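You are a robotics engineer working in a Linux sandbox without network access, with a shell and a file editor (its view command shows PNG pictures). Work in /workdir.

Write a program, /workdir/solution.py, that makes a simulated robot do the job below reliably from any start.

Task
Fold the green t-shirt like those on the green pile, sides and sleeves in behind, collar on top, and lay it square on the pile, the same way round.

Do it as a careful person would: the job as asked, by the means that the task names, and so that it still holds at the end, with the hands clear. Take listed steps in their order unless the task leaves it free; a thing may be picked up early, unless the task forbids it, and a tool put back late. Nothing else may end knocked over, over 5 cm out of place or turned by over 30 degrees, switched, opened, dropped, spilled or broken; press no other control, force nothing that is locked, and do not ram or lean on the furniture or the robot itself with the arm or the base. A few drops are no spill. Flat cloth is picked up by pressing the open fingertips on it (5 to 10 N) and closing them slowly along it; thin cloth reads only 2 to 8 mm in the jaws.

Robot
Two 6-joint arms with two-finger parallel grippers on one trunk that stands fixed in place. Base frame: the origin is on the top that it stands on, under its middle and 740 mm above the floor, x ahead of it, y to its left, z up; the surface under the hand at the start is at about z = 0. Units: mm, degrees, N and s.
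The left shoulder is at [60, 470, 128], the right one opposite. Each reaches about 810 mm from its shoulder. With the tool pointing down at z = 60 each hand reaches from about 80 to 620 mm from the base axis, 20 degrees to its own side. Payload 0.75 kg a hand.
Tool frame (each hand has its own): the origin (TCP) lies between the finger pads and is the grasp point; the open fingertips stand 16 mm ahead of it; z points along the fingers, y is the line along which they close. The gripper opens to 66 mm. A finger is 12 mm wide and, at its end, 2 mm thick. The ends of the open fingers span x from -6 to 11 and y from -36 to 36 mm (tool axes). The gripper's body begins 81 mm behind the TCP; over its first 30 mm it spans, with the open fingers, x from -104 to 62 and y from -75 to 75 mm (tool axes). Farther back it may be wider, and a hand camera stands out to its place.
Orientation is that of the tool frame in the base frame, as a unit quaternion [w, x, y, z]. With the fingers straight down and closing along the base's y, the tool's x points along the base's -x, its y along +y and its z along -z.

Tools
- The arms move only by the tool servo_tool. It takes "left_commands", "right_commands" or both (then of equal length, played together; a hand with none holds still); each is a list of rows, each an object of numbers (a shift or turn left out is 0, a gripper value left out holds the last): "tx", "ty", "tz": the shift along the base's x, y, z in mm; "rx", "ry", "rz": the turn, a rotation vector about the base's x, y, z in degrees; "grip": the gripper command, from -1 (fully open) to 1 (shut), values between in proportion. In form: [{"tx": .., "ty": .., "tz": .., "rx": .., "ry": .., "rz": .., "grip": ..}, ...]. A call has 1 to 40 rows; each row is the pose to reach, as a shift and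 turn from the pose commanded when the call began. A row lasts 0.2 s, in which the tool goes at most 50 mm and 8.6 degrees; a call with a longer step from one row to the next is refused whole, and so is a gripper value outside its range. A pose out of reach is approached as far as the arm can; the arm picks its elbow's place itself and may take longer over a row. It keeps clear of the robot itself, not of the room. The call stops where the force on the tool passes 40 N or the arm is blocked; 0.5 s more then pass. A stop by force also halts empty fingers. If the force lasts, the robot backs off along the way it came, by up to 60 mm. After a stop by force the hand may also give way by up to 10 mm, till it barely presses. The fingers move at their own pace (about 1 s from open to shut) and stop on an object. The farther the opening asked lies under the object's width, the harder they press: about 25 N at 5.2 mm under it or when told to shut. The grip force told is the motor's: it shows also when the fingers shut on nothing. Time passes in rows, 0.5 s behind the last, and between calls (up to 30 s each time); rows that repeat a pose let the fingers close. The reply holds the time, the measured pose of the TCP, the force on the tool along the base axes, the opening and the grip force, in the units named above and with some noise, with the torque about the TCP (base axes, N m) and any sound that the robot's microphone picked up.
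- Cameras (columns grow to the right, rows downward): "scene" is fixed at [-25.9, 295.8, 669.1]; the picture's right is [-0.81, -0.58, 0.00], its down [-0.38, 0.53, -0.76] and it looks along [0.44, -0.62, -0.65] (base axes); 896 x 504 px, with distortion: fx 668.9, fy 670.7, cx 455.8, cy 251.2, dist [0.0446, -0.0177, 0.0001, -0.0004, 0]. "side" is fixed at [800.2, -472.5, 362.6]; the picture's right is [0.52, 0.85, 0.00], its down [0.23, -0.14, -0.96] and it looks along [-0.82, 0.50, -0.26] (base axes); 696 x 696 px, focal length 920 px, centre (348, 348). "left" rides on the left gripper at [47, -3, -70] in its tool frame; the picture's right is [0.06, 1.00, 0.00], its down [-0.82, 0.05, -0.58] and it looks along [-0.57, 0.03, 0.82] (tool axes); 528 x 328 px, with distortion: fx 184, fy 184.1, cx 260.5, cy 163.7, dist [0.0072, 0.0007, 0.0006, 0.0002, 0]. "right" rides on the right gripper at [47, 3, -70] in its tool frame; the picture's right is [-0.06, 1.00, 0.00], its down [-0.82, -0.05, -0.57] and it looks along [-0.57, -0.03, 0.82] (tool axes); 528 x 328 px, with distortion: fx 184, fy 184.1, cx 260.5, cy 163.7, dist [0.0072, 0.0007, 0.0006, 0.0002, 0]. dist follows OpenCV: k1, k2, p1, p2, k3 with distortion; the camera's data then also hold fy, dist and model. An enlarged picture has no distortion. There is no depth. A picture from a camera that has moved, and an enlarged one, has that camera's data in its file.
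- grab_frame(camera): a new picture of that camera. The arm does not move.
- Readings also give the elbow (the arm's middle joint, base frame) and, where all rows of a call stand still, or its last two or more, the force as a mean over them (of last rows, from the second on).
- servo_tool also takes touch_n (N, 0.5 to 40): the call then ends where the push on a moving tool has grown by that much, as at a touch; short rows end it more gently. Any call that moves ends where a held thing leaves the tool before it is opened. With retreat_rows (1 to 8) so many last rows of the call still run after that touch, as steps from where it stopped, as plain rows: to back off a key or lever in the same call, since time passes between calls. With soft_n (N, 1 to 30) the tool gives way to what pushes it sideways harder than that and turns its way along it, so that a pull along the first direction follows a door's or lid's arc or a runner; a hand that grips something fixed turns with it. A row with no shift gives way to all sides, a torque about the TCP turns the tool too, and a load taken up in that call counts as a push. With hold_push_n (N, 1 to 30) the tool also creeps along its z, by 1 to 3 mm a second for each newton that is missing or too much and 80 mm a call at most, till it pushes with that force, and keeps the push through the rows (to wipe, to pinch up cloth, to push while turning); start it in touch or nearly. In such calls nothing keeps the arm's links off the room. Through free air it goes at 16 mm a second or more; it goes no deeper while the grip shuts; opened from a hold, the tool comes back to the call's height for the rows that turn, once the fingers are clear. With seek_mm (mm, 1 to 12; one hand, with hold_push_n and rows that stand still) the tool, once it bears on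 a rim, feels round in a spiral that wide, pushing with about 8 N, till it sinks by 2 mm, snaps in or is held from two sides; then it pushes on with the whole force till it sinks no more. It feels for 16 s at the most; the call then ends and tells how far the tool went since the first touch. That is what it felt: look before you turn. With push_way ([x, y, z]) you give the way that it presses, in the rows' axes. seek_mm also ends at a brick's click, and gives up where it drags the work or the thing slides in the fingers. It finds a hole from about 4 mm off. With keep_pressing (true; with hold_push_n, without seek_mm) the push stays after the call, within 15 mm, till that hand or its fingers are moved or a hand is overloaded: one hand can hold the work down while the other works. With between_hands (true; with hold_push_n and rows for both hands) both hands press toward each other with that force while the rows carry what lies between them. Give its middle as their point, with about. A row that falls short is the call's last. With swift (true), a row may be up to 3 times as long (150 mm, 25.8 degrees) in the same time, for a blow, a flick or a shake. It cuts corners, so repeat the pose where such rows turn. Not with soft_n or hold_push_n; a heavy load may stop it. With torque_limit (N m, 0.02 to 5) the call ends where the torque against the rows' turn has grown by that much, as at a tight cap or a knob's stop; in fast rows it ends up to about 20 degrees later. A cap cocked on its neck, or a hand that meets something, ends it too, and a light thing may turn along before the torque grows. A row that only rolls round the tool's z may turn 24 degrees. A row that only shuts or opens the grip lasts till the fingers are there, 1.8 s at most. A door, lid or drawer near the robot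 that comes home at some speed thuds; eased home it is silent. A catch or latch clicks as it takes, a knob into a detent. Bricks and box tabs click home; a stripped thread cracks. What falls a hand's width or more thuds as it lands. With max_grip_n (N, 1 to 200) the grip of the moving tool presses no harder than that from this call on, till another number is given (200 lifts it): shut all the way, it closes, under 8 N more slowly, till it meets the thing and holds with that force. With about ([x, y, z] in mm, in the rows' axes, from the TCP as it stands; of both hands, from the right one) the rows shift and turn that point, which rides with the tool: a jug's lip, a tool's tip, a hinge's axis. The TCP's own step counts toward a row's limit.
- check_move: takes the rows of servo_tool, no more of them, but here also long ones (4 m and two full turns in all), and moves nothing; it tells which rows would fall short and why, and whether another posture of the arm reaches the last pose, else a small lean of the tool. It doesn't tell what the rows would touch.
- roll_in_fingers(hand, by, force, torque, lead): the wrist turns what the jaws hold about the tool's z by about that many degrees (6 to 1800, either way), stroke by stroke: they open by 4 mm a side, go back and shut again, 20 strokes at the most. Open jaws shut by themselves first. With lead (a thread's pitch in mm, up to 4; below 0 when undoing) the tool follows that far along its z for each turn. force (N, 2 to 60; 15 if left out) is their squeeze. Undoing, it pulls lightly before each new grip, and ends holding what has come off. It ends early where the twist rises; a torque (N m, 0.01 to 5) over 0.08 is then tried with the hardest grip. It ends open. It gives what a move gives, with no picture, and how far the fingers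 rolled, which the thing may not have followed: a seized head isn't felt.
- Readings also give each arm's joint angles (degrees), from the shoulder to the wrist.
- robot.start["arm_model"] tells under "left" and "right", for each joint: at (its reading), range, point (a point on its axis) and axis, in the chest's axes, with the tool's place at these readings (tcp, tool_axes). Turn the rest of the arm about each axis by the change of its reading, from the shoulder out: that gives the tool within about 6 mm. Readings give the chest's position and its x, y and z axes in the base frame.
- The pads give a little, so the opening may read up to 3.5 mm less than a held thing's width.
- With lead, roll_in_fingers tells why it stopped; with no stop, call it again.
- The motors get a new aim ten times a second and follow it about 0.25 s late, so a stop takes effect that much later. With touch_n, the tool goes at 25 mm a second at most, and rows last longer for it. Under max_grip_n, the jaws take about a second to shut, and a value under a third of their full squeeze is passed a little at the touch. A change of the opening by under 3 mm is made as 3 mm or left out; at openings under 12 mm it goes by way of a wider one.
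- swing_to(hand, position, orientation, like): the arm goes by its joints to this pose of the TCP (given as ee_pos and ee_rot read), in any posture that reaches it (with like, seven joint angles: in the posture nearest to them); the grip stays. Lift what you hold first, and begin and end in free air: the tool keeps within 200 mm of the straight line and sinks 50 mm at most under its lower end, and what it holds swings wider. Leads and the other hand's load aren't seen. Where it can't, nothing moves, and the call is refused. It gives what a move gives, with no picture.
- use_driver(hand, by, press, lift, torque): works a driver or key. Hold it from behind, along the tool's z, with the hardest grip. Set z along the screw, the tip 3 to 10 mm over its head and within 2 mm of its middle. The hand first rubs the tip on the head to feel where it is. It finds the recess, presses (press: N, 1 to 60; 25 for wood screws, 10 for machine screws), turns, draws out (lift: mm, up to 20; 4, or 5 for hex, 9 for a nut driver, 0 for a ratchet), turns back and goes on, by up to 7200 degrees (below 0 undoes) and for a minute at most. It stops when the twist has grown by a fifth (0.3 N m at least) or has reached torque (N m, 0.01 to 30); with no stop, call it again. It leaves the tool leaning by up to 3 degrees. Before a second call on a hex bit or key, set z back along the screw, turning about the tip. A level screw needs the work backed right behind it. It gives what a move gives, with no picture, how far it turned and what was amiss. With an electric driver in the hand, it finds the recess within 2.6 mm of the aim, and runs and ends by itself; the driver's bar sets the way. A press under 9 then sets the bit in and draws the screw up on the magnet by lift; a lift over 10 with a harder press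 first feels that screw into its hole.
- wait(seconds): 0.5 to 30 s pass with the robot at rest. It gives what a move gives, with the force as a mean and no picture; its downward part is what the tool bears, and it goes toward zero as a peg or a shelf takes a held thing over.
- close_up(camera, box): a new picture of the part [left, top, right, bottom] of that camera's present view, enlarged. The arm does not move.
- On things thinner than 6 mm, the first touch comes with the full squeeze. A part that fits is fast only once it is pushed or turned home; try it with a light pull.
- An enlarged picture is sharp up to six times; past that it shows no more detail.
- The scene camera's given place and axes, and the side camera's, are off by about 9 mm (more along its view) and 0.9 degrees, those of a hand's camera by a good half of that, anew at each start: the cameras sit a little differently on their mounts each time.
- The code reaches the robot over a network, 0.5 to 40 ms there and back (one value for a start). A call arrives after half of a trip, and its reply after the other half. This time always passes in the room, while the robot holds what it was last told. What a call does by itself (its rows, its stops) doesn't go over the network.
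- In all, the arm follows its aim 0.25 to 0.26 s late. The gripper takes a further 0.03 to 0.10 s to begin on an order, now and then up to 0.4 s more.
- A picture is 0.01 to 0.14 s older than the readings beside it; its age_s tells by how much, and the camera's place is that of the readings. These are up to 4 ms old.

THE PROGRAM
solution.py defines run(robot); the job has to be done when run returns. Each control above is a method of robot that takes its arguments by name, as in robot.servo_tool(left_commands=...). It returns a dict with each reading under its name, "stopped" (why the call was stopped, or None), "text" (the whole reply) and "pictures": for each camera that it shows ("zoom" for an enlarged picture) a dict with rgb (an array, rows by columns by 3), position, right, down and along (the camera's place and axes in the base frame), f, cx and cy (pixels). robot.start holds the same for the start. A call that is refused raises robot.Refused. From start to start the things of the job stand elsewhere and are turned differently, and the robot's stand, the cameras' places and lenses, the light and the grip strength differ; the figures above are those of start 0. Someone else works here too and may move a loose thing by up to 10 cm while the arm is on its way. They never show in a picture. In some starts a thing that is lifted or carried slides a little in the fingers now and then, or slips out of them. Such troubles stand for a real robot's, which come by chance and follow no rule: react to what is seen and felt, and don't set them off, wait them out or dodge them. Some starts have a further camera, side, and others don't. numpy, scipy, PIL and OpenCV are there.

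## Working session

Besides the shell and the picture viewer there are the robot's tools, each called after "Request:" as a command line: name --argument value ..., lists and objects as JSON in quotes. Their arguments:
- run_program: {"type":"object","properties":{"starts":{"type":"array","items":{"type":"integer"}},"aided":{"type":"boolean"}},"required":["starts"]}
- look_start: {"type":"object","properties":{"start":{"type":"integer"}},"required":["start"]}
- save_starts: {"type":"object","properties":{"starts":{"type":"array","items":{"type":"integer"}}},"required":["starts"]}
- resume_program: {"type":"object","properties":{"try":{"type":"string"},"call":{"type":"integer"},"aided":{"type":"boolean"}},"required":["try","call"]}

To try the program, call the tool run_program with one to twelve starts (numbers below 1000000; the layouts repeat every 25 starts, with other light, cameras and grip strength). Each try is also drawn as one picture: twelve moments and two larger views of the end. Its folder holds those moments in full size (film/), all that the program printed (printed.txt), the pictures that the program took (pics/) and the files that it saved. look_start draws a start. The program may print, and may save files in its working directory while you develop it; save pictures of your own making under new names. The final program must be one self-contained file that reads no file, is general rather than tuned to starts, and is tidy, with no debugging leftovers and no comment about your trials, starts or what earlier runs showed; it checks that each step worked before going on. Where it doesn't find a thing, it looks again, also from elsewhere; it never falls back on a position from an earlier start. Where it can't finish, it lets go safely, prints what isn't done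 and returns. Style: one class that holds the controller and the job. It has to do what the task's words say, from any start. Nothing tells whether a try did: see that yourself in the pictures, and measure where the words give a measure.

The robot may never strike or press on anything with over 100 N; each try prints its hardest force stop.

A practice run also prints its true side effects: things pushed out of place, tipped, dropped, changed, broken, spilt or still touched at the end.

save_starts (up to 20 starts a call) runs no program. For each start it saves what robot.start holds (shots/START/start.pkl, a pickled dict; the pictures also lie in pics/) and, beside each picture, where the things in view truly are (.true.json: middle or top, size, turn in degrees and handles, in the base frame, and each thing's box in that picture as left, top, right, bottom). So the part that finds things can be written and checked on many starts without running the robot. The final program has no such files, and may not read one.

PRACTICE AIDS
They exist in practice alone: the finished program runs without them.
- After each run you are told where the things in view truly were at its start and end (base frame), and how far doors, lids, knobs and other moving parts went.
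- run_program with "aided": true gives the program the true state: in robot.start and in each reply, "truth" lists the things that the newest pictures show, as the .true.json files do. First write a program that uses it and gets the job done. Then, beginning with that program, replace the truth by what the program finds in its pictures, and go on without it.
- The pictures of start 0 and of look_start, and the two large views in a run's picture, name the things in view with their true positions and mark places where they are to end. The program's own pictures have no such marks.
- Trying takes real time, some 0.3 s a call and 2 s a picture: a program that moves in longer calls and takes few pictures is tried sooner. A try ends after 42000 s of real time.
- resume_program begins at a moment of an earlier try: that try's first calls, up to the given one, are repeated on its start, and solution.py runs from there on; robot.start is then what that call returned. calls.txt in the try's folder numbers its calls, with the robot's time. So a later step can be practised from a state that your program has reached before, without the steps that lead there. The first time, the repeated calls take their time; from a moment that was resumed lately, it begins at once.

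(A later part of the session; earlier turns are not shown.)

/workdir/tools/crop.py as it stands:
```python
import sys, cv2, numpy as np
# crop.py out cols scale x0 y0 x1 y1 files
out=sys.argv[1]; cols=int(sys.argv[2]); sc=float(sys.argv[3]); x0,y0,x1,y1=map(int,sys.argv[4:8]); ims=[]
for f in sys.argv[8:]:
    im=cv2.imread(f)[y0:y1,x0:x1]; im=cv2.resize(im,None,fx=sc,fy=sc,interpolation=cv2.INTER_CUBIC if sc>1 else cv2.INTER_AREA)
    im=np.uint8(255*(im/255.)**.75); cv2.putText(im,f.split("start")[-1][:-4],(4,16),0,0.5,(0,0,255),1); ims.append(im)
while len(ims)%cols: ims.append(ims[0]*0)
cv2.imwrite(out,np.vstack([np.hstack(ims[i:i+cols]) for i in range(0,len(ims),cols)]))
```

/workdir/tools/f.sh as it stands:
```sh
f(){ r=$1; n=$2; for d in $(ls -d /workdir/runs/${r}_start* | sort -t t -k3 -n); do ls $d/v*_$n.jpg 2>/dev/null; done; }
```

Request:
run_program --starts '[0,1,2,3,4,5,6,7,8,9,10,11]' --aided true

```text
start 0: the program ran to its end; ended at 211 s after 120 calls; force stops 0; side effects: none; picture: runs/015_start0/film.png
truly, at the start (base frame, mm): green t-shirt middle [279.0, -100.0, 2.0], its own corners (two of the hem, then the upper outer ends) [[510.0, 67.0, 2.0], [511.0, -266.0, 2.0], [164.0, -352.0, 3.0], [164.0, 153.0, 3.0]], the middle of its top edge [76.0, -100.0, 2.0], 100% lying open; folded green t-shirt middle [387.0, 282.0, 31.0], turned 80.0 degrees; folded green t-shirt middle [391.0, 295.0, 10.0], turned 77.0 degrees
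truly, at the end (base frame, mm): green t-shirt middle [424.0, 282.0, 58.0], its own corners (two of the hem, then the upper outer ends) [[349.0, 237.0, 48.0], [350.0, 345.0, 47.0], [400.0, 251.0, 50.0], [416.0, 283.0, 62.0]], the middle of its top edge [306.0, 292.0, 43.0], 29% lying open; folded green t-shirt middle [405.0, 284.0, 31.0], turned 80.0 degrees; folded green t-shirt middle [405.0, 293.0, 10.0], turned 78.0 degrees

start 1: the program ran to its end; ended at 109 s after 70 calls; force stops 0; side effects: sports tee is still touched; picture: runs/015_start1/film.png
truly, at the start (base frame, mm): green t-shirt middle [279.0, -100.0, 2.0], its own corners (two of the hem, then the upper outer ends) [[510.0, 67.0, 2.0], [511.0, -266.0, 2.0], [164.0, -352.0, 3.0], [164.0, 153.0, 3.0]], the middle of its top edge [76.0, -100.0, 2.0], 100% lying open; folded green t-shirt middle [374.0, 284.0, 31.0], turned 107.0 degrees; folded green t-shirt middle [372.0, 287.0, 10.0], turned 104.0 degrees
truly, at the end (base frame, mm): green t-shirt middle [285.0, -99.0, 10.0], its own corners (two of the hem, then the upper outer ends) [[508.0, -60.0, 34.0], [436.0, -123.0, 62.0], [173.0, -53.0, 20.0], [179.0, -105.0, 16.0]], the middle of its top edge [90.0, -103.0, 2.0], 48% lying open; folded green t-shirt middle [374.0, 284.0, 31.0], turned 107.0 degrees; folded green t-shirt middle [372.0, 287.0, 10.0], turned 104.0 degrees
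   ~~~~~~~~~~~~~~~~~~~~~^^^^^^^^^^^^^^^^^^^^^^^
           ~~~~~~~~~~~~^^
Refused: row 1 steps farther than a row can; nothing moved

start 2: the program ran to its end; ended at 208 s after 120 calls; force stops 0; side effects: none; picture: runs/015_start2/film.png
truly, at the start (base frame, mm): green t-shirt middle [279.0, -100.0, 2.0], its own corners (two of the hem, then the upper outer ends) [[510.0, 67.0, 2.0], [510.0, -266.0, 2.0], [164.0, -352.0, 3.0], [164.0, 152.0, 3.0]], the middle of its top edge [76.0, -100.0, 2.0], 100% lying open; folded green t-shirt middle [247.0, 269.0, 31.0], turned 85.0 degrees; folded green t-shirt middle [249.0, 282.0, 10.0], turned 83.0 degrees
truly, at the end (base frame, mm): green t-shirt middle [274.0, 229.0, 41.0], its own corners (two of the hem, then the upper outer ends) [[282.0, 92.0, 15.0], [213.0, 142.0, 8.0], [255.0, 349.0, 43.0], [250.0, 221.0, 50.0]], the middle of its top edge [137.0, 276.0, 43.0], 38% lying open; folded green t-shirt middle [253.0, 282.0, 31.0], turned 86.0 degrees; folded green t-shirt middle [257.0, 282.0, 10.0], turned 85.0 degrees

start 3: the program ran to its end; ended at 204 s after 126 calls; force stops 0; side effects: none; picture: runs/015_start3/film.png
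truly, at the start (base frame, mm): green t-shirt middle [279.0, -100.0, 2.0], its own corners (two of the hem, then the upper outer ends) [[510.0, 67.0, 2.0], [511.0, -266.0, 2.0], [164.0, -352.0, 3.0], [164.0, 153.0, 3.0]], the middle of its top edge [76.0, -100.0, 2.0], 100% lying open; folded green t-shirt middle [350.0, 247.0, 31.0], turned 94.0 degrees; folded green t-shirt middle [348.0, 253.0, 10.0], turned 92.0 degrees
truly, at the end (base frame, mm): green t-shirt middle [191.0, -24.0, 17.0], its own corners (two of the hem, then the upper outer ends) [[220.0, -68.0, 2.0], [196.0, -13.0, 8.0], [234.0, -82.0, 1.0], [277.0, -72.0, 16.0]], the middle of its top edge [213.0, -146.0, 2.0], 31% lying open; folded green t-shirt middle [345.0, 252.0, 31.0], turned 93.0 degrees; folded green t-shirt middle [344.0, 256.0, 10.0], turned 91.0 degrees

start 4: the program ran to its end; ended at 206 s after 120 calls; force stops 0; side effects: none; picture: runs/015_start4/film.png
truly, at the start (base frame, mm): green t-shirt middle [279.0, -100.0, 2.0], its own corners (two of the hem, then the upper outer ends) [[510.0, 67.0, 2.0], [510.0, -266.0, 2.0], [164.0, -352.0, 3.0], [164.0, 152.0, 3.0]], the middle of its top edge [76.0, -100.0, 2.0], 100% lying open; folded green t-shirt middle [359.0, 368.0, 31.0], turned 90.0 degrees; folded green t-shirt middle [360.0, 377.0, 10.0], turned 88.0 degrees
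truly, at the end (base frame, mm): green t-shirt middle [367.0, 371.0, 55.0], its own corners (two of the hem, then the upper outer ends) [[290.0, 321.0, 47.0], [290.0, 452.0, 47.0], [315.0, 331.0, 59.0], [352.0, 365.0, 66.0]], the middle of its top edge [263.0, 371.0, 57.0], 28% lying open; folded green t-shirt middle [350.0, 375.0, 31.0], turned 85.0 degrees; folded green t-shirt middle [350.0, 378.0, 10.0], turned 86.0 degrees

start 5: the program ran to its end; ended at 199 s after 126 calls; force stops 0; side effects: none; picture: runs/015_start5/film.png
truly, at the start (base frame, mm): green t-shirt middle [279.0, -100.0, 2.0], its own corners (two of the hem, then the upper outer ends) [[510.0, 67.0, 2.0], [510.0, -266.0, 2.0], [164.0, -352.0, 3.0], [164.0, 152.0, 3.0]], the middle of its top edge [76.0, -100.0, 2.0], 100% lying open; folded green t-shirt middle [359.0, 378.0, 31.0], turned 93.0 degrees; folded green t-shirt middle [358.0, 385.0, 10.0], turned 91.0 degrees
truly, at the end (base frame, mm): green t-shirt middle [215.0, -211.0, 26.0], its own corners (two of the hem, then the upper outer ends) [[179.0, -235.0, 73.0], [258.0, -169.0, 33.0], [173.0, -235.0, 69.0], [243.0, -242.0, 49.0]], the middle of its top edge [199.0, -290.0, 5.0], 22% lying open; folded green t-shirt middle [342.0, 383.0, 31.0], turned 94.0 degrees; folded green t-shirt middle [340.0, 386.0, 10.0], turned 93.0 degrees

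start 6: the program ran to its end; ended at 201 s after 126 calls; force stops 1, the hardest at 40 N; side effects: sports pile was pushed out of place; picture: runs/015_start6/film.png
truly, at the start (base frame, mm): green t-shirt middle [279.0, -100.0, 2.0], its own corners (two of the hem, then the upper outer ends) [[510.0, 67.0, 2.0], [511.0, -266.0, 2.0], [164.0, -352.0, 3.0], [164.0, 153.0, 3.0]], the middle of its top edge [76.0, -100.0, 2.0], 100% lying open; folded green t-shirt middle [317.0, 309.0, 31.0], turned 115.0 degrees; folded green t-shirt middle [315.0, 319.0, 10.0], turned 113.0 degrees
truly, at the end (base frame, mm): green t-shirt middle [289.0, -161.0, 13.0], its own corners (two of the hem, then the upper outer ends) [[238.0, -106.0, 20.0], [392.0, -124.0, 22.0], [350.0, -217.0, 18.0], [339.0, -159.0, 17.0]], the middle of its top edge [426.0, -177.0, 2.0], 30% lying open; folded green t-shirt middle [255.0, 287.0, 31.0], turned 114.0 degrees; folded green t-shirt middle [253.0, 295.0, 10.0], turned 112.0 degrees

start 7: the program ran to its end; ended at 183 s after 113 calls; force stops 0; side effects: sports pile was pushed out of place; sports tee is still touched; picture: runs/015_start7/film.png
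truly, at the start (base frame, mm): green t-shirt middle [279.0, -100.0, 2.0], its own corners (two of the hem, then the upper outer ends) [[510.0, 67.0, 2.0], [510.0, -266.0, 2.0], [164.0, -352.0, 3.0], [164.0, 152.0, 3.0]], the middle of its top edge [76.0, -100.0, 2.0], 100% lying open; folded green t-shirt middle [357.0, 386.0, 31.0], turned 81.0 degrees; folded green t-shirt middle [360.0, 399.0, 10.0], turned 79.0 degrees
truly, at the end (base frame, mm): green t-shirt middle [163.0, -155.0, 21.0], its own corners (two of the hem, then the upper outer ends) [[100.0, -111.0, 36.0], [138.0, -230.0, 2.0], [222.0, -222.0, 9.0], [219.0, -204.0, 25.0]], the middle of its top edge [206.0, -277.0, 8.0], 22% lying open; folded green t-shirt middle [355.0, 142.0, 31.0], turned 92.0 degrees; folded green t-shirt middle [355.0, 146.0, 10.0], turned 90.0 degrees
        ~~~~~~^^
  File "solution.py", line 690, in work
    whole = self.inspect("left", pile.middle, pile.heading, self.top + 14, "pile")
  File "solution.py", line 449, in inspect
    raise self.Failed(f"the {what} was not found again")
<run_path>.ShirtFolder.Failed: the pile was not found again

start 8: the program ran to its end; ended at 200 s after 129 calls; force stops 1, the hardest at 49 N; side effects: sports pile was pushed out of place; picture: runs/015_start8/film.png
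truly, at the start (base frame, mm): green t-shirt middle [279.0, -100.0, 2.0], its own corners (two of the hem, then the upper outer ends) [[510.0, 67.0, 2.0], [510.0, -266.0, 2.0], [164.0, -352.0, 3.0], [164.0, 152.0, 3.0]], the middle of its top edge [76.0, -100.0, 2.0], 100% lying open; folded green t-shirt middle [349.0, 352.0, 31.0], turned 113.0 degrees; folded green t-shirt middle [346.0, 361.0, 10.0], turned 111.0 degrees
truly, at the end (base frame, mm): green t-shirt middle [278.0, -161.0, 12.0], its own corners (two of the hem, then the upper outer ends) [[338.0, -243.0, 6.0], [370.0, -139.0, 9.0], [297.0, -216.0, 16.0], [322.0, -150.0, 15.0]], the middle of its top edge [381.0, -219.0, 2.0], 30% lying open; folded green t-shirt middle [264.0, 324.0, 31.0], turned 112.0 degrees; folded green t-shirt middle [262.0, 331.0, 10.0], turned 110.0 degrees

start 9: the program ran to its end; ended at 208 s after 126 calls; force stops 0; side effects: sports pile was pushed out of place; picture: runs/015_start9/film.png
truly, at the start (base frame, mm): green t-shirt middle [279.0, -100.0, 2.0], its own corners (two of the hem, then the upper outer ends) [[510.0, 67.0, 2.0], [510.0, -266.0, 2.0], [164.0, -352.0, 3.0], [164.0, 152.0, 3.0]], the middle of its top edge [76.0, -100.0, 2.0], 100% lying open; folded green t-shirt middle [271.0, 291.0, 31.0], turned 74.0 degrees; folded green t-shirt middle [276.0, 298.0, 10.0], turned 71.0 degrees
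truly, at the end (base frame, mm): green t-shirt middle [280.0, -145.0, 13.0], its own corners (two of the hem, then the upper outer ends) [[248.0, -49.0, 40.0], [400.0, -143.0, 21.0], [314.0, -222.0, 18.0], [325.0, -163.0, 21.0]], the middle of its top edge [395.0, -217.0, 2.0], 30% lying open; folded green t-shirt middle [323.0, 281.0, 31.0], turned 71.0 degrees; folded green t-shirt middle [327.0, 285.0, 10.0], turned 70.0 degrees

start 10: the program ran to its end; ended at 203 s after 117 calls; force stops 0; side effects: none; picture: runs/015_start10/film.png
truly, at the start (base frame, mm): green t-shirt middle [279.0, -100.0, 2.0], its own corners (two of the hem, then the upper outer ends) [[510.0, 67.0, 2.0], [510.0, -266.0, 2.0], [164.0, -352.0, 3.0], [164.0, 152.0, 3.0]], the middle of its top edge [76.0, -100.0, 2.0], 100% lying open; folded green t-shirt middle [384.0, 286.0, 31.0], turned 98.0 degrees; folded green t-shirt middle [382.0, 289.0, 10.0], turned 96.0 degrees
truly, at the end (base frame, mm): green t-shirt middle [427.0, 297.0, 55.0], its own corners (two of the hem, then the upper outer ends) [[343.0, 296.0, 43.0], [348.0, 339.0, 47.0], [394.0, 324.0, 46.0], [423.0, 235.0, 55.0]], the middle of its top edge [300.0, 293.0, 43.0], 30% lying open; folded green t-shirt middle [380.0, 285.0, 31.0], turned 97.0 degrees; folded green t-shirt middle [381.0, 239.0, 10.0], turned 95.0 degrees

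start 11: the program ran to its end; ended at 209 s after 117 calls; force stops 0; side effects: none; picture: runs/015_start11/film.png
truly, at the start (base frame, mm): green t-shirt middle [279.0, -100.0, 2.0], its own corners (two of the hem, then the upper outer ends) [[510.0, 67.0, 2.0], [510.0, -266.0, 2.0], [164.0, -352.0, 3.0], [164.0, 152.0, 3.0]], the middle of its top edge [76.0, -100.0, 2.0], 100% lying open; folded green t-shirt middle [305.0, 344.0, 31.0], turned 92.0 degrees; folded green t-shirt middle [306.0, 352.0, 10.0], turned 90.0 degrees
truly, at the end (base frame, mm): green t-shirt middle [355.0, 345.0, 57.0], its own corners (two of the hem, then the upper outer ends) [[298.0, 328.0, 48.0], [261.0, 412.0, 50.0], [332.0, 388.0, 42.0], [378.0, 261.0, 50.0]], the middle of its top edge [224.0, 356.0, 43.0], 29% lying open; folded green t-shirt middle [307.0, 346.0, 31.0], turned 90.0 degrees; folded green t-shirt middle [307.0, 350.0, 10.0], turned 89.0 degrees
```

```bash
cd /workdir; . tools/f.sh; for i in 0 1 2 3 4 5 6 7 8 9 10 11; do echo == $i; grep -E "BOX (R|H|S)|TEXT|stop|left the" runs/015_start$i/log.txt | cut -c1-170 | sed 's/ top .*//'; done; python tools/crop.py view/m.png 12 0.55 0 0 281 521 $(f 015 R_top);  python tools/crop.py view/m2.png 6 0.9 0 0 281 301 $(f 015 H_top) $(f 015 S_top)
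```

```text
== 0
t=62.3 n=22 l want [389.9 279.9   5.   -8.   -0.    0. ] err [ 0.5  1.8 33.2 -0.2  0.7 -0.1] F [-1.9, 0.7, 4.3] w 66.0 0.0 stopped in row 18 (left hand): the force on the
   TEXT stopped in row 18 (left hand): the force on the tool changed by as much as was asked; the commanded pose now lies on the row's line, as far along as the tool got
BOX R [288.7 -98.1] 0.4 L 443.9 W 177.1 fill 0.985
BOX H [182.7 -97.9] 0.4 L 242.0 W 187.0 fill 0.951
BOX S [ 310. -174.] 0.0 L 236.0 W 189.0 fill 0.964
   TEXT left hand out of reach, approached as far as the arm can: row 2 (row 2: the arm is stretched; short by 8.0 mm and 2.0 degrees)
== 1
t=62.0 n=23 l want [375.6 285.6   5.   18.5   0.    0. ] err [-0.8  0.2 36.  -0.2 -0.1  0.1] F [-1.4, 1.4, -0.7] w 65.8 0.0 stopped in row 18 (left hand): the force on th
   TEXT stopped in row 18 (left hand): the force on the tool changed by as much as was asked; the commanded pose now lies on the row's line, as far along as the tool got
BOX R [293.3 -95.2] 1.1 L 443.3 W 175.1 fill 0.977
t=109.0 n=16 l want [110.5 -34.6  18.  -88.9 -11.5 -25.2] err [299.8   3.4  58.5  -0.3   8.3  -5.1] F [-4.2, 5.0, -1.0] w 0.0 21.8 stopped in row 5 (left hand): the held 
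t=109.0 n=16 r want [ 112.9 -162.8   18.    91.1  -12.5   24.8] err [305.1   3.9  66.7  -0.2   8.8   1. ] F [-0.8, -0.2, -0.5] w 0.6 27.4 stopped in row 5 (left hand): th
   TEXT stopped in row 5 (left hand): the held thing left the tool; the commanded pose is now the measured one
== 2
t=60.2 n=23 l want [246.9 274.6   5.   -2.5   0.    0. ] err [ 0.3  1.5 30.3  0.  -0.1  0. ] F [0.0, 0.5, 0.5] w 66.0 0.0 stopped in row 18 (left hand): the force on the 
   TEXT stopped in row 18 (left hand): the force on the tool changed by as much as was asked; the commanded pose now lies on the row's line, as far along as the tool got
BOX R [293.8 -89.9] -0.4 L 444.7 W 179.0 fill 0.981
BOX H [201.  -91.8] -2.4 L 256.5 W 178.2 fill 0.954
BOX S [ 307.1 -171.8] -6.5 L 241.1 W 182.3 fill 0.962
   TEXT left hand out of reach, approached as far as the arm can: row 2 (row 2: the arm is stretched; short by 10.0 mm and 5.0 degrees)
== 3
t=60.6 n=23 l want [356.5 249.8   5.    3.5   0.    0. ] err [ 2.1 -0.6 29.9 -0.   0.7 -0.3] F [-2.0, 1.6, 3.8] w 65.9 0.1 stopped in row 20 (left hand): the force on the
   TEXT stopped in row 20 (left hand): the force on the tool changed by as much as was asked; the commanded pose now lies on the row's line, as far along as the tool got
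BOX R [292.6 -89.3] 0.8 L 447.9 W 179.2 fill 0.978
BOX H [189.1 -87.8] 4.8 L 244.1 W 181.7 fill 0.951
BOX S [ 280.9 -153.9] 37.5 L 194.5 W 224.0 fill 0.953
   TEXT left hand out of reach, approached as far as the arm can: row 19 (row 19: joint 6 at its end (1 is at the shoulder); short by 5.0 mm and 1.0 degrees)
== 4
t=62.0 n=23 l want [355.9 368.2   5.    0.    0.   -0. ] err [ 0.2  1.8 32.4  0.   0.3  0.1] F [-0.2, 0.6, 2.4] w 65.9 0.0 stopped in row 19 (left hand): the force on the
   TEXT stopped in row 19 (left hand): the force on the tool changed by as much as was asked; the commanded pose now lies on the row's line, as far along as the tool got
BOX R [291.6 -98.6] 0.6 L 447.9 W 169.0 fill 0.973
BOX H [186.5 -97.5] 1.6 L 239.9 W 175.1 fill 0.957
BOX S [ 305.4 -181.6] 0.5 L 234.5 W 181.0 fill 0.958
   TEXT left hand out of reach, approached as far as the arm can: row 2 (row 2: the arm is stretched; short by 5.0 mm and 1.0 degrees)
== 5
t=59.8 n=23 l want [315.8 375.1   5.    3.    0.    0. ] err [ 0.7  0.2 36.7 -0.1  0.2 -0.3] F [2.0, 0.1, -0.4] w 66.0 0.1 stopped in row 17 (left hand): the force on the
   TEXT stopped in row 17 (left hand): the force on the tool changed by as much as was asked; the commanded pose now lies on the row's line, as far along as the tool got
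BOX R [ 293.  -100.3] 1.4 L 445.0 W 177.2 fill 0.97
BOX H [ 188.2 -101.2] -0.6 L 237.3 W 183.2 fill 0.956
BOX S [ 265.7 -168.6] -35.5 L 226.0 W 193.0 fill 0.974
   TEXT left hand out of reach, approached as far as the arm can: row 1 (row 1: joint 2 at its end (1 is at the shoulder); short by 5.0 mm and 3.0 degrees)
   TEXT right hand out of reach, approached as far as the arm can: row 14 (row 14: the arm can't take that pose from this posture; short by 7.0 mm and 3.0 degrees)
   TEXT right hand out of reach, approached as far as the arm can: row 5 (row 5: the arm would meet the robot's body; short by 10.0 mm and 2.0 degrees)
   TEXT right hand out of reach, approached as far as the arm can: row 4 (row 4: the arm would meet the robot's body; short by 12.0 mm and 0.0 degrees)
   TEXT right hand out of reach, approached as far as the arm can: row 5 (row 5: joint 6 at its end (1 is at the shoulder); short by 19.0 mm and 7.0 degrees)
== 6
t=61.9 n=22 l want [321.2 311.4   5.   26.5   0.    0. ] err [-0.   0.2 34.2  0.2  0.4 -0.5] F [-1.2, 0.6, 0.2] w 65.9 0.0 stopped in row 18 (left hand): the force on the
   TEXT stops so far: 1, the hardest at 40 N | stopped in row 18 (left hand): the force on the tool passed its limit at 40 N (the readings are from after the stop); the c
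   TEXT stops so far: 1, the hardest at 40 N
   TEXT stops so far: 1, the hardest at 40 N
   TEXT stops so far: 1, the hardest at 40 N
   TEXT stops so far: 1, the hardest at 40 N
   TEXT stops so far: 1, the hardest at 40 N
   TEXT stops so far: 1, the hardest at 40 N
   TEXT stops so far: 1, the hardest at 40 N
   TEXT stops so far: 1, the hardest at 40 N
   TEXT stops so far: 1, the hardest at 40 N
   TEXT stops so far: 1, the hardest at 40 N
   TEXT stops so far: 1, the hardest at 40 N
   TEXT stops so far: 1, the hardest at 40 N
   TEXT stops so far: 1, the hardest at 40 N
   TEXT stops so far: 1, the hardest at 40 N
   TEXT stops so far: 1, the hardest at 40 N
   TEXT stops so far: 1, the hardest at 40 N
   TEXT stops so far: 1, the hardest at 40 N
BOX R [ 294.2 -101.5] 0.7 L 445.4 W 175.0 fill 0.972
   TEXT stops so far: 1, the hardest at 40 N
   TEXT stops so far: 1, the hardest at 40 N
   TEXT stops so far: 1, the hardest at 40 N
   TEXT stops so far: 1, the hardest at 40 N
   TEXT stops so far: 1, the hardest at 40 N
   TEXT stops so far: 1, the hardest at 40 N
   TEXT stops so far: 1, the hardest at 40 N
   TEXT stops so far: 1, the hardest at 40 N
   TEXT stops so far: 1, the hardest at 40 N
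BOX H [ 199.5 -102.6] -3.8 L 258.1 W 171.9 fill 0.957
   TEXT stops so far: 1, the hardest at 40 N
   TEXT stops so far: 1, the hardest at 40 N
   TEXT stops so far: 1, the hardest at 40 N
   TEXT stops so far: 1, the hardest at 40 N
   TEXT stops so far: 1, the hardest at 40 N
   TEXT stops so far: 1, the hardest at 40 N
BOX S [ 308.9 -164.7] -5.0 L 250.6 W 174.1 fill 0.963
   TEXT stops so far: 1, the hardest at 40 N
   TEXT stops so far: 1, the hardest at 40 N
   TEXT stops so far: 1, the hardest at 40 N
   TEXT stops so far: 1, the hardest at 40 N
   TEXT stops so far: 1, the hardest at 40 N
   TEXT stops so far: 1, the hardest at 40 N
   TEXT stops so far: 1, the hardest at 40 N
   TEXT stops so far: 1, the hardest at 40 N
   TEXT stops so far: 1, the hardest at 40 N
   TEXT left hand out of reach, approached as far as the arm can: row 2 (row 2: joint 2 at its end (1 is at the shoulder); short by 8.0 mm and 2.0 degrees) | stops so far
   TEXT left hand out of reach, approached as far as the arm can: row 3 (row 3: joint 2 at its end (1 is at the shoulder); short by 0.0 mm and 0.0 degrees) | stops so far
   TEXT stops so far: 1, the hardest at 40 N
   TEXT right hand out of reach, approached as far as the arm can: row 7 (row 7: joint 6 at its end (1 is at the shoulder); short by 19.0 mm and 3.0 degrees) | stops so f
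   TEXT stops so far: 1, the hardest at 40 N
   TEXT stops so far: 1, the hardest at 40 N
   TEXT stops so far: 1, the hardest at 40 N
   TEXT stops so far: 1, the hardest at 40 N
   TEXT stops so far: 1, the hardest at 40 N
   TEXT stops so far: 1, the hardest at 40 N
   TEXT stops so far: 1, the hardest at 40 N
   TEXT stops so far: 1, the hardest at 40 N
   TEXT stops so far: 1, the hardest at 40 N
   TEXT stops so far: 1, the hardest at 40 N
== 7
t=61.7 n=22 l want [350.4 386.7   5.   -8.    0.    0. ] err [-1.5  1.1 33.8 -0.1  0.   0.2] F [0.2, 0.1, 0.0] w 66.1 0.0 stopped in row 17 (left hand): the force on the 
   TEXT stopped in row 17 (left hand): the force on the tool changed by as much as was asked; the commanded pose now lies on the row's line, as far along as the tool got
BOX R [283.6 -96.1] 0.6 L 442.0 W 167.0 fill 0.981
BOX H [187.5 -98.6] -1.9 L 252.1 W 165.4 fill 0.952
BOX S [ 262.  -179.4] 18.0 L 186.4 W 229.0 fill 0.933
   TEXT left hand out of reach, approached as far as the arm can: row 10 (row 10: the arm can't take that pose from this posture; short by 6.0 mm and 2.0 degrees)
   TEXT left hand out of reach, approached as far as the arm can: row 13 (row 13: the arm would meet the robot's body; short by 10.0 mm and 5.0 degrees)
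   TEXT left hand out of reach, approached as far as the arm can: row 4 (row 4: the arm would meet the robot's body; short by 12.0 mm and 0.0 degrees)
   TEXT left hand out of reach, approached as far as the arm can: row 1 (row 1: the arm would meet the robot's body; short by 41.0 mm and 4.0 degrees)
   TEXT left hand out of reach, approached as far as the arm can: row 7 (row 7: joint 4 at its end (1 is at the shoulder); short by 10.0 mm and 3.0 degrees)
== 8
t=61.1 n=22 l want [349.4 354.    5.   23.    0.    0. ] err [ 0.7  1.6 34.7  0.2  0.1 -0.5] F [-2.6, 0.9, 0.7] w 66.1 0.0 stopped in row 18 (left hand): the force on the
   TEXT stopped in row 18 (left hand): the force on the tool changed by as much as was asked; the commanded pose now lies on the row's line, as far along as the tool got
BOX R [291. -94.] 0.8 L 447.2 W 179.2 fill 0.983
BOX H [181.9 -89.4] 3.8 L 232.8 W 189.5 fill 0.948
BOX S [ 282.2 -166.1] -28.0 L 227.8 W 193.1 fill 0.965
   TEXT left hand out of reach, approached as far as the arm can: row 2 (row 2: joint 2 at its end (1 is at the shoulder); short by 7.0 mm and 2.0 degrees)
t=163.1 n=15 l want [ 371.2 -139.     5.6  -28.   -13.1  -24.7] err [ 6.4 20.1  7.9 -0.2  2.3 -4.5] F [0.0, 0.5, 1.3] w 31.4 0.1 stopped in row 9 (right hand): the force 
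t=163.1 n=15 r want [ 311.  -252.3    5.6  -28.    13.1   24.7] err [ -9.4 -17.2   2.6  -0.6   0.4  -0.2] F [0.9, 1.1, 0.4] w 29.7 0.5 stopped in row 9 (right hand): the 
   TEXT left hand out of reach, approached as far as the arm can: row 8 (row 8: joint 2 at its end (1 is at the shoulder); short by 3.0 mm and 0.0 degrees) | stops so far
   TEXT stops so far: 1, the hardest at 49 N
   TEXT left hand out of reach, approached as far as the arm can: row 15 (row 15: joint 6 at its end (1 is at the shoulder); short by 13.0 mm and 6.0 degrees) | stops so 
   TEXT left hand out of reach, approached as far as the arm can: row 4 (row 4: joint 6 at its end (1 is at the shoulder); short by 7.0 mm and 0.0 degrees) | stops so far
   TEXT stops so far: 1, the hardest at 49 N
   TEXT stops so far: 1, the hardest at 49 N
   TEXT stops so far: 1, the hardest at 49 N
   TEXT stops so far: 1, the hardest at 49 N
   TEXT stops so far: 1, the hardest at 49 N
   TEXT stops so far: 1, the hardest at 49 N
   TEXT stops so far: 1, the hardest at 49 N
   TEXT stops so far: 1, the hardest at 49 N
   TEXT stops so far: 1, the hardest at 49 N
== 9
t=62.1 n=23 l want [276.6 287.2   5.  -15.5   0.    0. ] err [ 1.1 -0.4 34.5 -0.2  0.4 -0.2] F [-1.8, 0.5, 0.2] w 65.9 0.1 stopped in row 18 (left hand): the force on the
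   TEXT stopped in row 18 (left hand): the force on the tool changed by as much as was asked; the commanded pose now lies on the row's line, as far along as the tool got
BOX R [ 290.5 -103. ] -0.2 L 446.3 W 179.1 fill 0.974
BOX H [ 200.2 -105.3] -2.7 L 258.9 W 174.2 fill 0.957
BOX S [ 287.3 -160.3] -26.5 L 249.4 W 177.1 fill 0.962
   TEXT left hand out of reach, approached as far as the arm can: row 2 (row 2: the arm is stretched; short by 8.0 mm and 3.0 degrees)
   TEXT left hand out of reach, approached as far as the arm can: row 8 (row 8: joint 2 at its end (1 is at the shoulder); short by 2.0 mm and 0.0 degrees)
== 10
t=60.1 n=22 l want [394.8 283.3   5.    8.    0.    0. ] err [-2.3  2.7 29.5  0.7  0.4 -0. ] F [-0.7, 0.4, 0.9] w 66.1 0.0 stopped in row 19 (left hand): the force on the
   TEXT stopped in row 19 (left hand): the force on the tool changed by as much as was asked; the commanded pose now lies on the row's line, as far along as the tool got
BOX R [295.  -98.7] -0.2 L 444.0 W 181.0 fill 0.974
BOX H [ 200.3 -103. ] -8.2 L 264.3 W 179.2 fill 0.932
BOX S [ 308.1 -162.5] -5.0 L 259.5 W 177.9 fill 0.923
   TEXT left hand out of reach, approached as far as the arm can: row 13 (row 13: joint 6 at its end (1 is at the shoulder); short by 15.0 mm and 6.0 degrees)
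== 11
t=59.9 n=23 l want [309.6 343.6   5.    2.5   0.   -0. ] err [-1.1  0.2 33.8 -0.3  0.3 -0.2] F [-1.2, 1.3, -0.4] w 66.0 0.1 stopped in row 18 (left hand): the force on th
   TEXT stopped in row 18 (left hand): the force on the tool changed by as much as was asked; the commanded pose now lies on the row's line, as far along as the tool got
BOX R [ 290.9 -102.7] -0.7 L 447.0 W 169.0 fill 0.979
BOX H [ 188.5 -106.8] -9.7 L 259.5 W 171.3 fill 0.94
BOX S [ 308.7 -173. ] -2.5 L 251.0 W 169.3 fill 0.964
   TEXT left hand out of reach, approached as far as the arm can: row 13 (row 13: joint 6 at its end (1 is at the shoulder); short by 7.0 mm and 3.0 degrees)
```

View /workdir/view/m2.png

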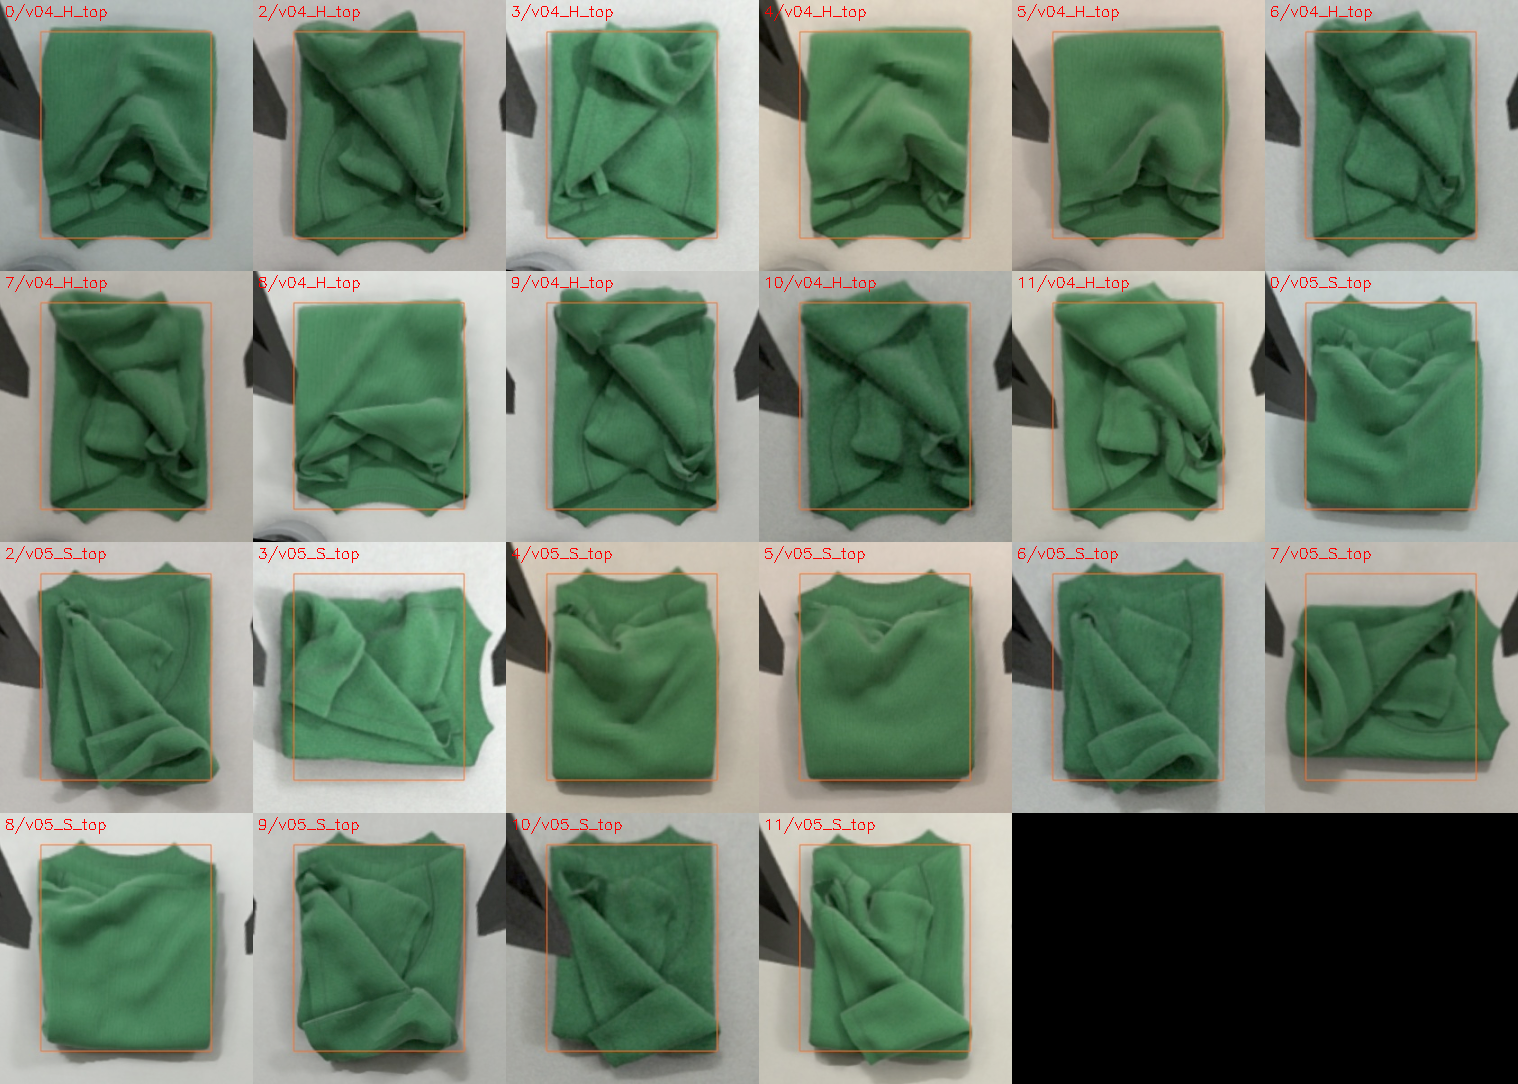

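```bash
cd /workdir; . tools/f.sh; for i in 0 2 4 6 10; do echo == $i; grep -E "BOX (pile|end)|PILE (pile|end)|TRUTH R|^shirt" runs/015_start$i/log.txt | cut -c1-210; grep -A8 "TRUTH R" runs/015_start$i/log.txt | grep "n=10 " | cut -c1-150; done; python tools/crop.py view/m2.png 6 0.9 0 0 281 301 $(f 015 pile_top | head -12)  $(f 015 end_top | head -6)
```

```text
== 0
shirt [ 283.2 -102.5    0.4 -209.4   -0.  -211.9   24.9 -218.6   42.  -226.2   52.3 -212.3   69.9 -186.   137.8 -157.4  194.5 -114.6  264.4  -21.   203.5  -37.3  166.   225.6  165.1] [None, (np.float64(0.924242
BOX pile [387.9 280.1] -8.0 L 220.0 W 175.0 fill 0.752 top 38.1648763238703
  PILE pile [([387.0, 282.0, 31.0], -10.0, [189.0, 229.0, 21.0]), ([391.0, 295.0, 10.0], -13.0, [189.0, 229.0, 21.0])]
  TRUTH R [[509.0, -65.0, 10.0], [504.0, -158.0, 8.0], [154.0, -60.0, 24.0], [177.0, -88.0, 16.0]] [78.0, -92.0, 2.0] 31.0
BOX pile [387.9 280.1] -8.0 L 220.0 W 175.0 fill 0.751 top 38.1648763238703
  PILE pile [([387.0, 282.0, 31.0], -10.0, [189.0, 229.0, 21.0]), ([391.0, 295.0, 10.0], -13.0, [189.0, 229.0, 21.0])]
BOX pile [387.3 146.2] 5.0 L 218.5 W 174.1 fill 0.752 top 38.1648763238703
  PILE pile [([387.0, 149.0, 31.0], 4.0, [189.0, 229.0, 21.0]), ([385.0, 153.0, 10.0], 1.0, [189.0, 229.0, 21.0])]
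BOX end [405.3 281. ] -2.5 L 231.8 W 196.2 fill 0.87 top 38.1648763238703
  PILE end [([405.0, 284.0, 31.0], -10.0, [189.0, 229.0, 21.0]), ([405.0, 293.0, 10.0], -12.0, [189.0, 229.0, 21.0])]
t=116.2 n=10 l want [498.9 -28.6   6.  -89.6   0.2 -33. ] err [ 4.7 -4.   1.2 -0.3  1.1 -1.9] F [6.0, -4.1, 8.5] w 1.2 25.8 
t=116.2 n=10 r want [ 500.  -165.     6.    90.4   -0.2   26. ] err [ 5.2  1.7  2.1 -0.7  0.8  1.1] F [3.0, 2.2, 8.6] w 2.2 9.9 
== 2
shirt [ 287.1  -93.4    0.3 -210.2   -0.  -212.6   24.  -219.1   41.1 -226.5   52.7 -212.1   70.8 -186.4  136.3 -157.3  194.5 -113.8  263.7  -20.2  203.9  -36.2  165.9  225.4  165.1] [None, (np.float64(0.655518
BOX pile [245.3 275.6] -3.5 L 222.4 W 177.0 fill 0.749 top 35.31083885215588
  PILE pile [([246.0, 270.0, 31.0], -5.0, [189.0, 229.0, 21.0]), ([248.0, 283.0, 10.0], -7.0, [189.0, 229.0, 21.0])]
  TRUTH R [[502.0, -73.0, 8.0], [507.0, -165.0, 8.0], [159.0, -57.0, 21.0], [154.0, -108.0, 21.0]] [79.0, -99.0, 2.0] 31.0
BOX pile [244.7 275.2] -4.0 L 221.9 W 175.0 fill 0.757 top 35.31083885215588
  PILE pile [([246.0, 270.0, 31.0], -5.0, [189.0, 229.0, 21.0]), ([248.0, 283.0, 10.0], -7.0, [189.0, 229.0, 21.0])]
BOX pile [246.8 141.5] 5.0 L 220.5 W 175.9 fill 0.746 top 35.31083885215588
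  PILE pile [([245.0, 136.0, 31.0], 3.0, [189.0, 229.0, 21.0]), ([244.0, 141.0, 10.0], 1.0, [189.0, 229.0, 21.0])]
BOX end [256.5 266.7] -8.0 L 268.3 W 205.5 fill 0.82 top 35.31083885215588
  PILE end [([253.0, 282.0, 31.0], -4.0, [189.0, 229.0, 21.0]), ([257.0, 282.0, 10.0], -5.0, [189.0, 229.0, 21.0])]
t=108.3 n=10 l want [504.8 -24.5   6.  -90.4  -0.2 -33. ] err [ 6.8 -2.5 -5.6 -0.1  1.3 -1.4] F [0.1, 1.9, 8.4] w 0.0 13.9 
t=108.3 n=10 r want [ 503.8 -158.5    6.    89.6    0.2   26. ] err [ 6.1  0.9  1.  -0.4  1.1  0.9] F [3.4, 2.2, 8.5] w 2.0 10.1 
== 4
shirt [ 282.6  -99.7    1.  -209.5    0.  -211.7   24.4 -218.2   41.5 -225.8   52.  -212.1   69.9 -186.1  137.7 -157.5  194.3 -114.8  264.4  -21.1  203.6  -37.8  165.9  225.7  165.3] [None, (np.float64(0.891891
BOX pile [353.9 368.2] 0.0 L 220.0 W 173.0 fill 0.753 top 37.37662664453431
  PILE pile [([358.0, 368.0, 31.0], 0.0, [189.0, 229.0, 21.0]), ([359.0, 377.0, 10.0], -3.0, [189.0, 229.0, 21.0])]
  TRUTH R [[508.0, -70.0, 7.0], [508.0, -152.0, 8.0], [156.0, -59.0, 24.0], [178.0, -106.0, 9.0]] [80.0, -100.0, 2.0] 38.0
BOX pile [353.9 368.2] 0.0 L 220.0 W 173.0 fill 0.748 top 37.37662664453431
  PILE pile [([358.0, 368.0, 31.0], 0.0, [189.0, 229.0, 21.0]), ([359.0, 377.0, 10.0], -3.0, [189.0, 229.0, 21.0])]
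BOX pile [351.2 140.9] 4.5 L 218.8 W 171.7 fill 0.747 top 37.37662664453431
  PILE pile [([354.0, 141.0, 31.0], 3.0, [189.0, 229.0, 21.0]), ([354.0, 146.0, 10.0], 0.0, [189.0, 229.0, 21.0])]
BOX end [349.1 372.6] -1.0 L 231.5 W 184.1 fill 0.879 top 37.37662664453431
  PILE end [([350.0, 375.0, 31.0], -5.0, [189.0, 229.0, 21.0]), ([350.0, 378.0, 10.0], -4.0, [189.0, 229.0, 21.0])]
t=106.7 n=10 l want [499.5 -33.8   6.  -89.4   0.4 -33. ] err [ 5.7 -3.8  1.1 -0.1  1.1 -1.6] F [3.6, -2.6, 7.2] w 1.5 15.8 
t=106.7 n=10 r want [ 500.9 -160.1    6.    90.6   -0.3   26. ] err [ 5.6  2.6  0.4 -0.6  0.9  0.8] F [3.7, 3.0, 8.5] w 1.8 22.8 
== 6
shirt [ 287.7 -101.1    0.3 -209.2    0.  -211.6   24.3 -218.1   41.8 -226.    52.4 -212.2   69.6 -186.2  137.1 -157.4  195.2 -115.1  264.2  -21.2  204.1  -37.6  166.2  225.6  165.4] [None, (np.float64(0.931372
BOX pile [319.5 310.6] 26.5 L 216.4 W 176.0 fill 0.753 top 39.1555426324656
  PILE pile [([317.0, 309.0, 31.0], 25.0, [189.0, 229.0, 21.0]), ([315.0, 319.0, 10.0], 23.0, [189.0, 229.0, 21.0])]
  TRUTH R [[503.0, -78.0, 8.0], [507.0, -155.0, 8.0], [155.0, -56.0, 20.0], [169.0, -110.0, 13.0]] [79.0, -99.0, 2.0] 34.0
BOX pile [319.5 310.5] 25.5 L 218.0 W 175.0 fill 0.748 top 39.1555426324656
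  PILE pile [([317.0, 309.0, 31.0], 25.0, [189.0, 229.0, 21.0]), ([315.0, 319.0, 10.0], 23.0, [189.0, 229.0, 21.0])]
BOX pile [280.1 153. ] -3.0 L 217.7 W 177.0 fill 0.737 top 39.1555426324656
  PILE pile [([277.0, 153.0, 31.0], -4.0, [189.0, 229.0, 21.0]), ([279.0, 162.0, 10.0], -6.0, [189.0, 229.0, 21.0])]
BOX end [253.4 287.7] 26.5 L 207.2 W 165.2 fill 0.748 top 39.1555426324656
  PILE end [([255.0, 287.0, 31.0], 24.0, [189.0, 229.0, 21.0]), ([253.0, 295.0, 10.0], 22.0, [189.0, 229.0, 21.0])]
== 10
shirt [ 288.2 -103.7    0.3 -209.1    0.  -211.5   24.6 -218.4   41.6 -225.7   52.  -212.1   69.9 -186.1  136.7 -157.4  194.2 -114.9  263.9  -20.9  203.5  -37.5  165.8  224.7  164.9] [None, (np.float64(0.912820
BOX pile [393.8 283.7] 9.5 L 219.8 W 175.2 fill 0.751 top 34.49434456323186
  PILE pile [([384.0, 286.0, 31.0], 8.0, [189.0, 229.0, 21.0]), ([382.0, 289.0, 10.0], 6.0, [189.0, 229.0, 21.0])]
  TRUTH R [[505.0, -60.0, 15.0], [506.0, -146.0, 8.0], [150.0, -64.0, 24.0], [169.0, -80.0, 12.0]] [79.0, -101.0, 2.0] 34.0
BOX pile [393.1 284.1] 8.5 L 220.3 W 177.0 fill 0.746 top 34.49434456323186
  PILE pile [([384.0, 286.0, 31.0], 8.0, [189.0, 229.0, 21.0]), ([382.0, 289.0, 10.0], 6.0, [189.0, 229.0, 21.0])]
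BOX pile [394.4 143.7] 5.0 L 219.3 W 174.1 fill 0.755 top 34.49434456323186
  PILE pile [([387.0, 147.0, 31.0], 4.0, [189.0, 229.0, 21.0]), ([385.0, 152.0, 10.0], 1.0, [189.0, 229.0, 21.0])]
BOX end [403.1 277.2] 6.5 L 241.1 W 205.2 fill 0.822 top 34.49434456323186
  PILE end [([380.0, 285.0, 31.0], 7.0, [189.0, 229.0, 21.0]), ([381.0, 239.0, 10.0], 5.0, [189.0, 229.0, 21.0])]
t=108.2 n=10 l want [504.6 -30.7   6.  -90.2  -0.1 -33. ] err [ 5.  -3.2 -4.3 -0.1  1.2 -1.4] F [3.2, -1.9, 9.6] w 0.0 23.2 
t=108.2 n=10 r want [ 504.  -166.7    6.    89.8    0.1   26. ] err [6.6 3.  5.5 0.1 1.1 1.2] F [5.7, 3.7, 8.2] w 1.8 16.1 
```

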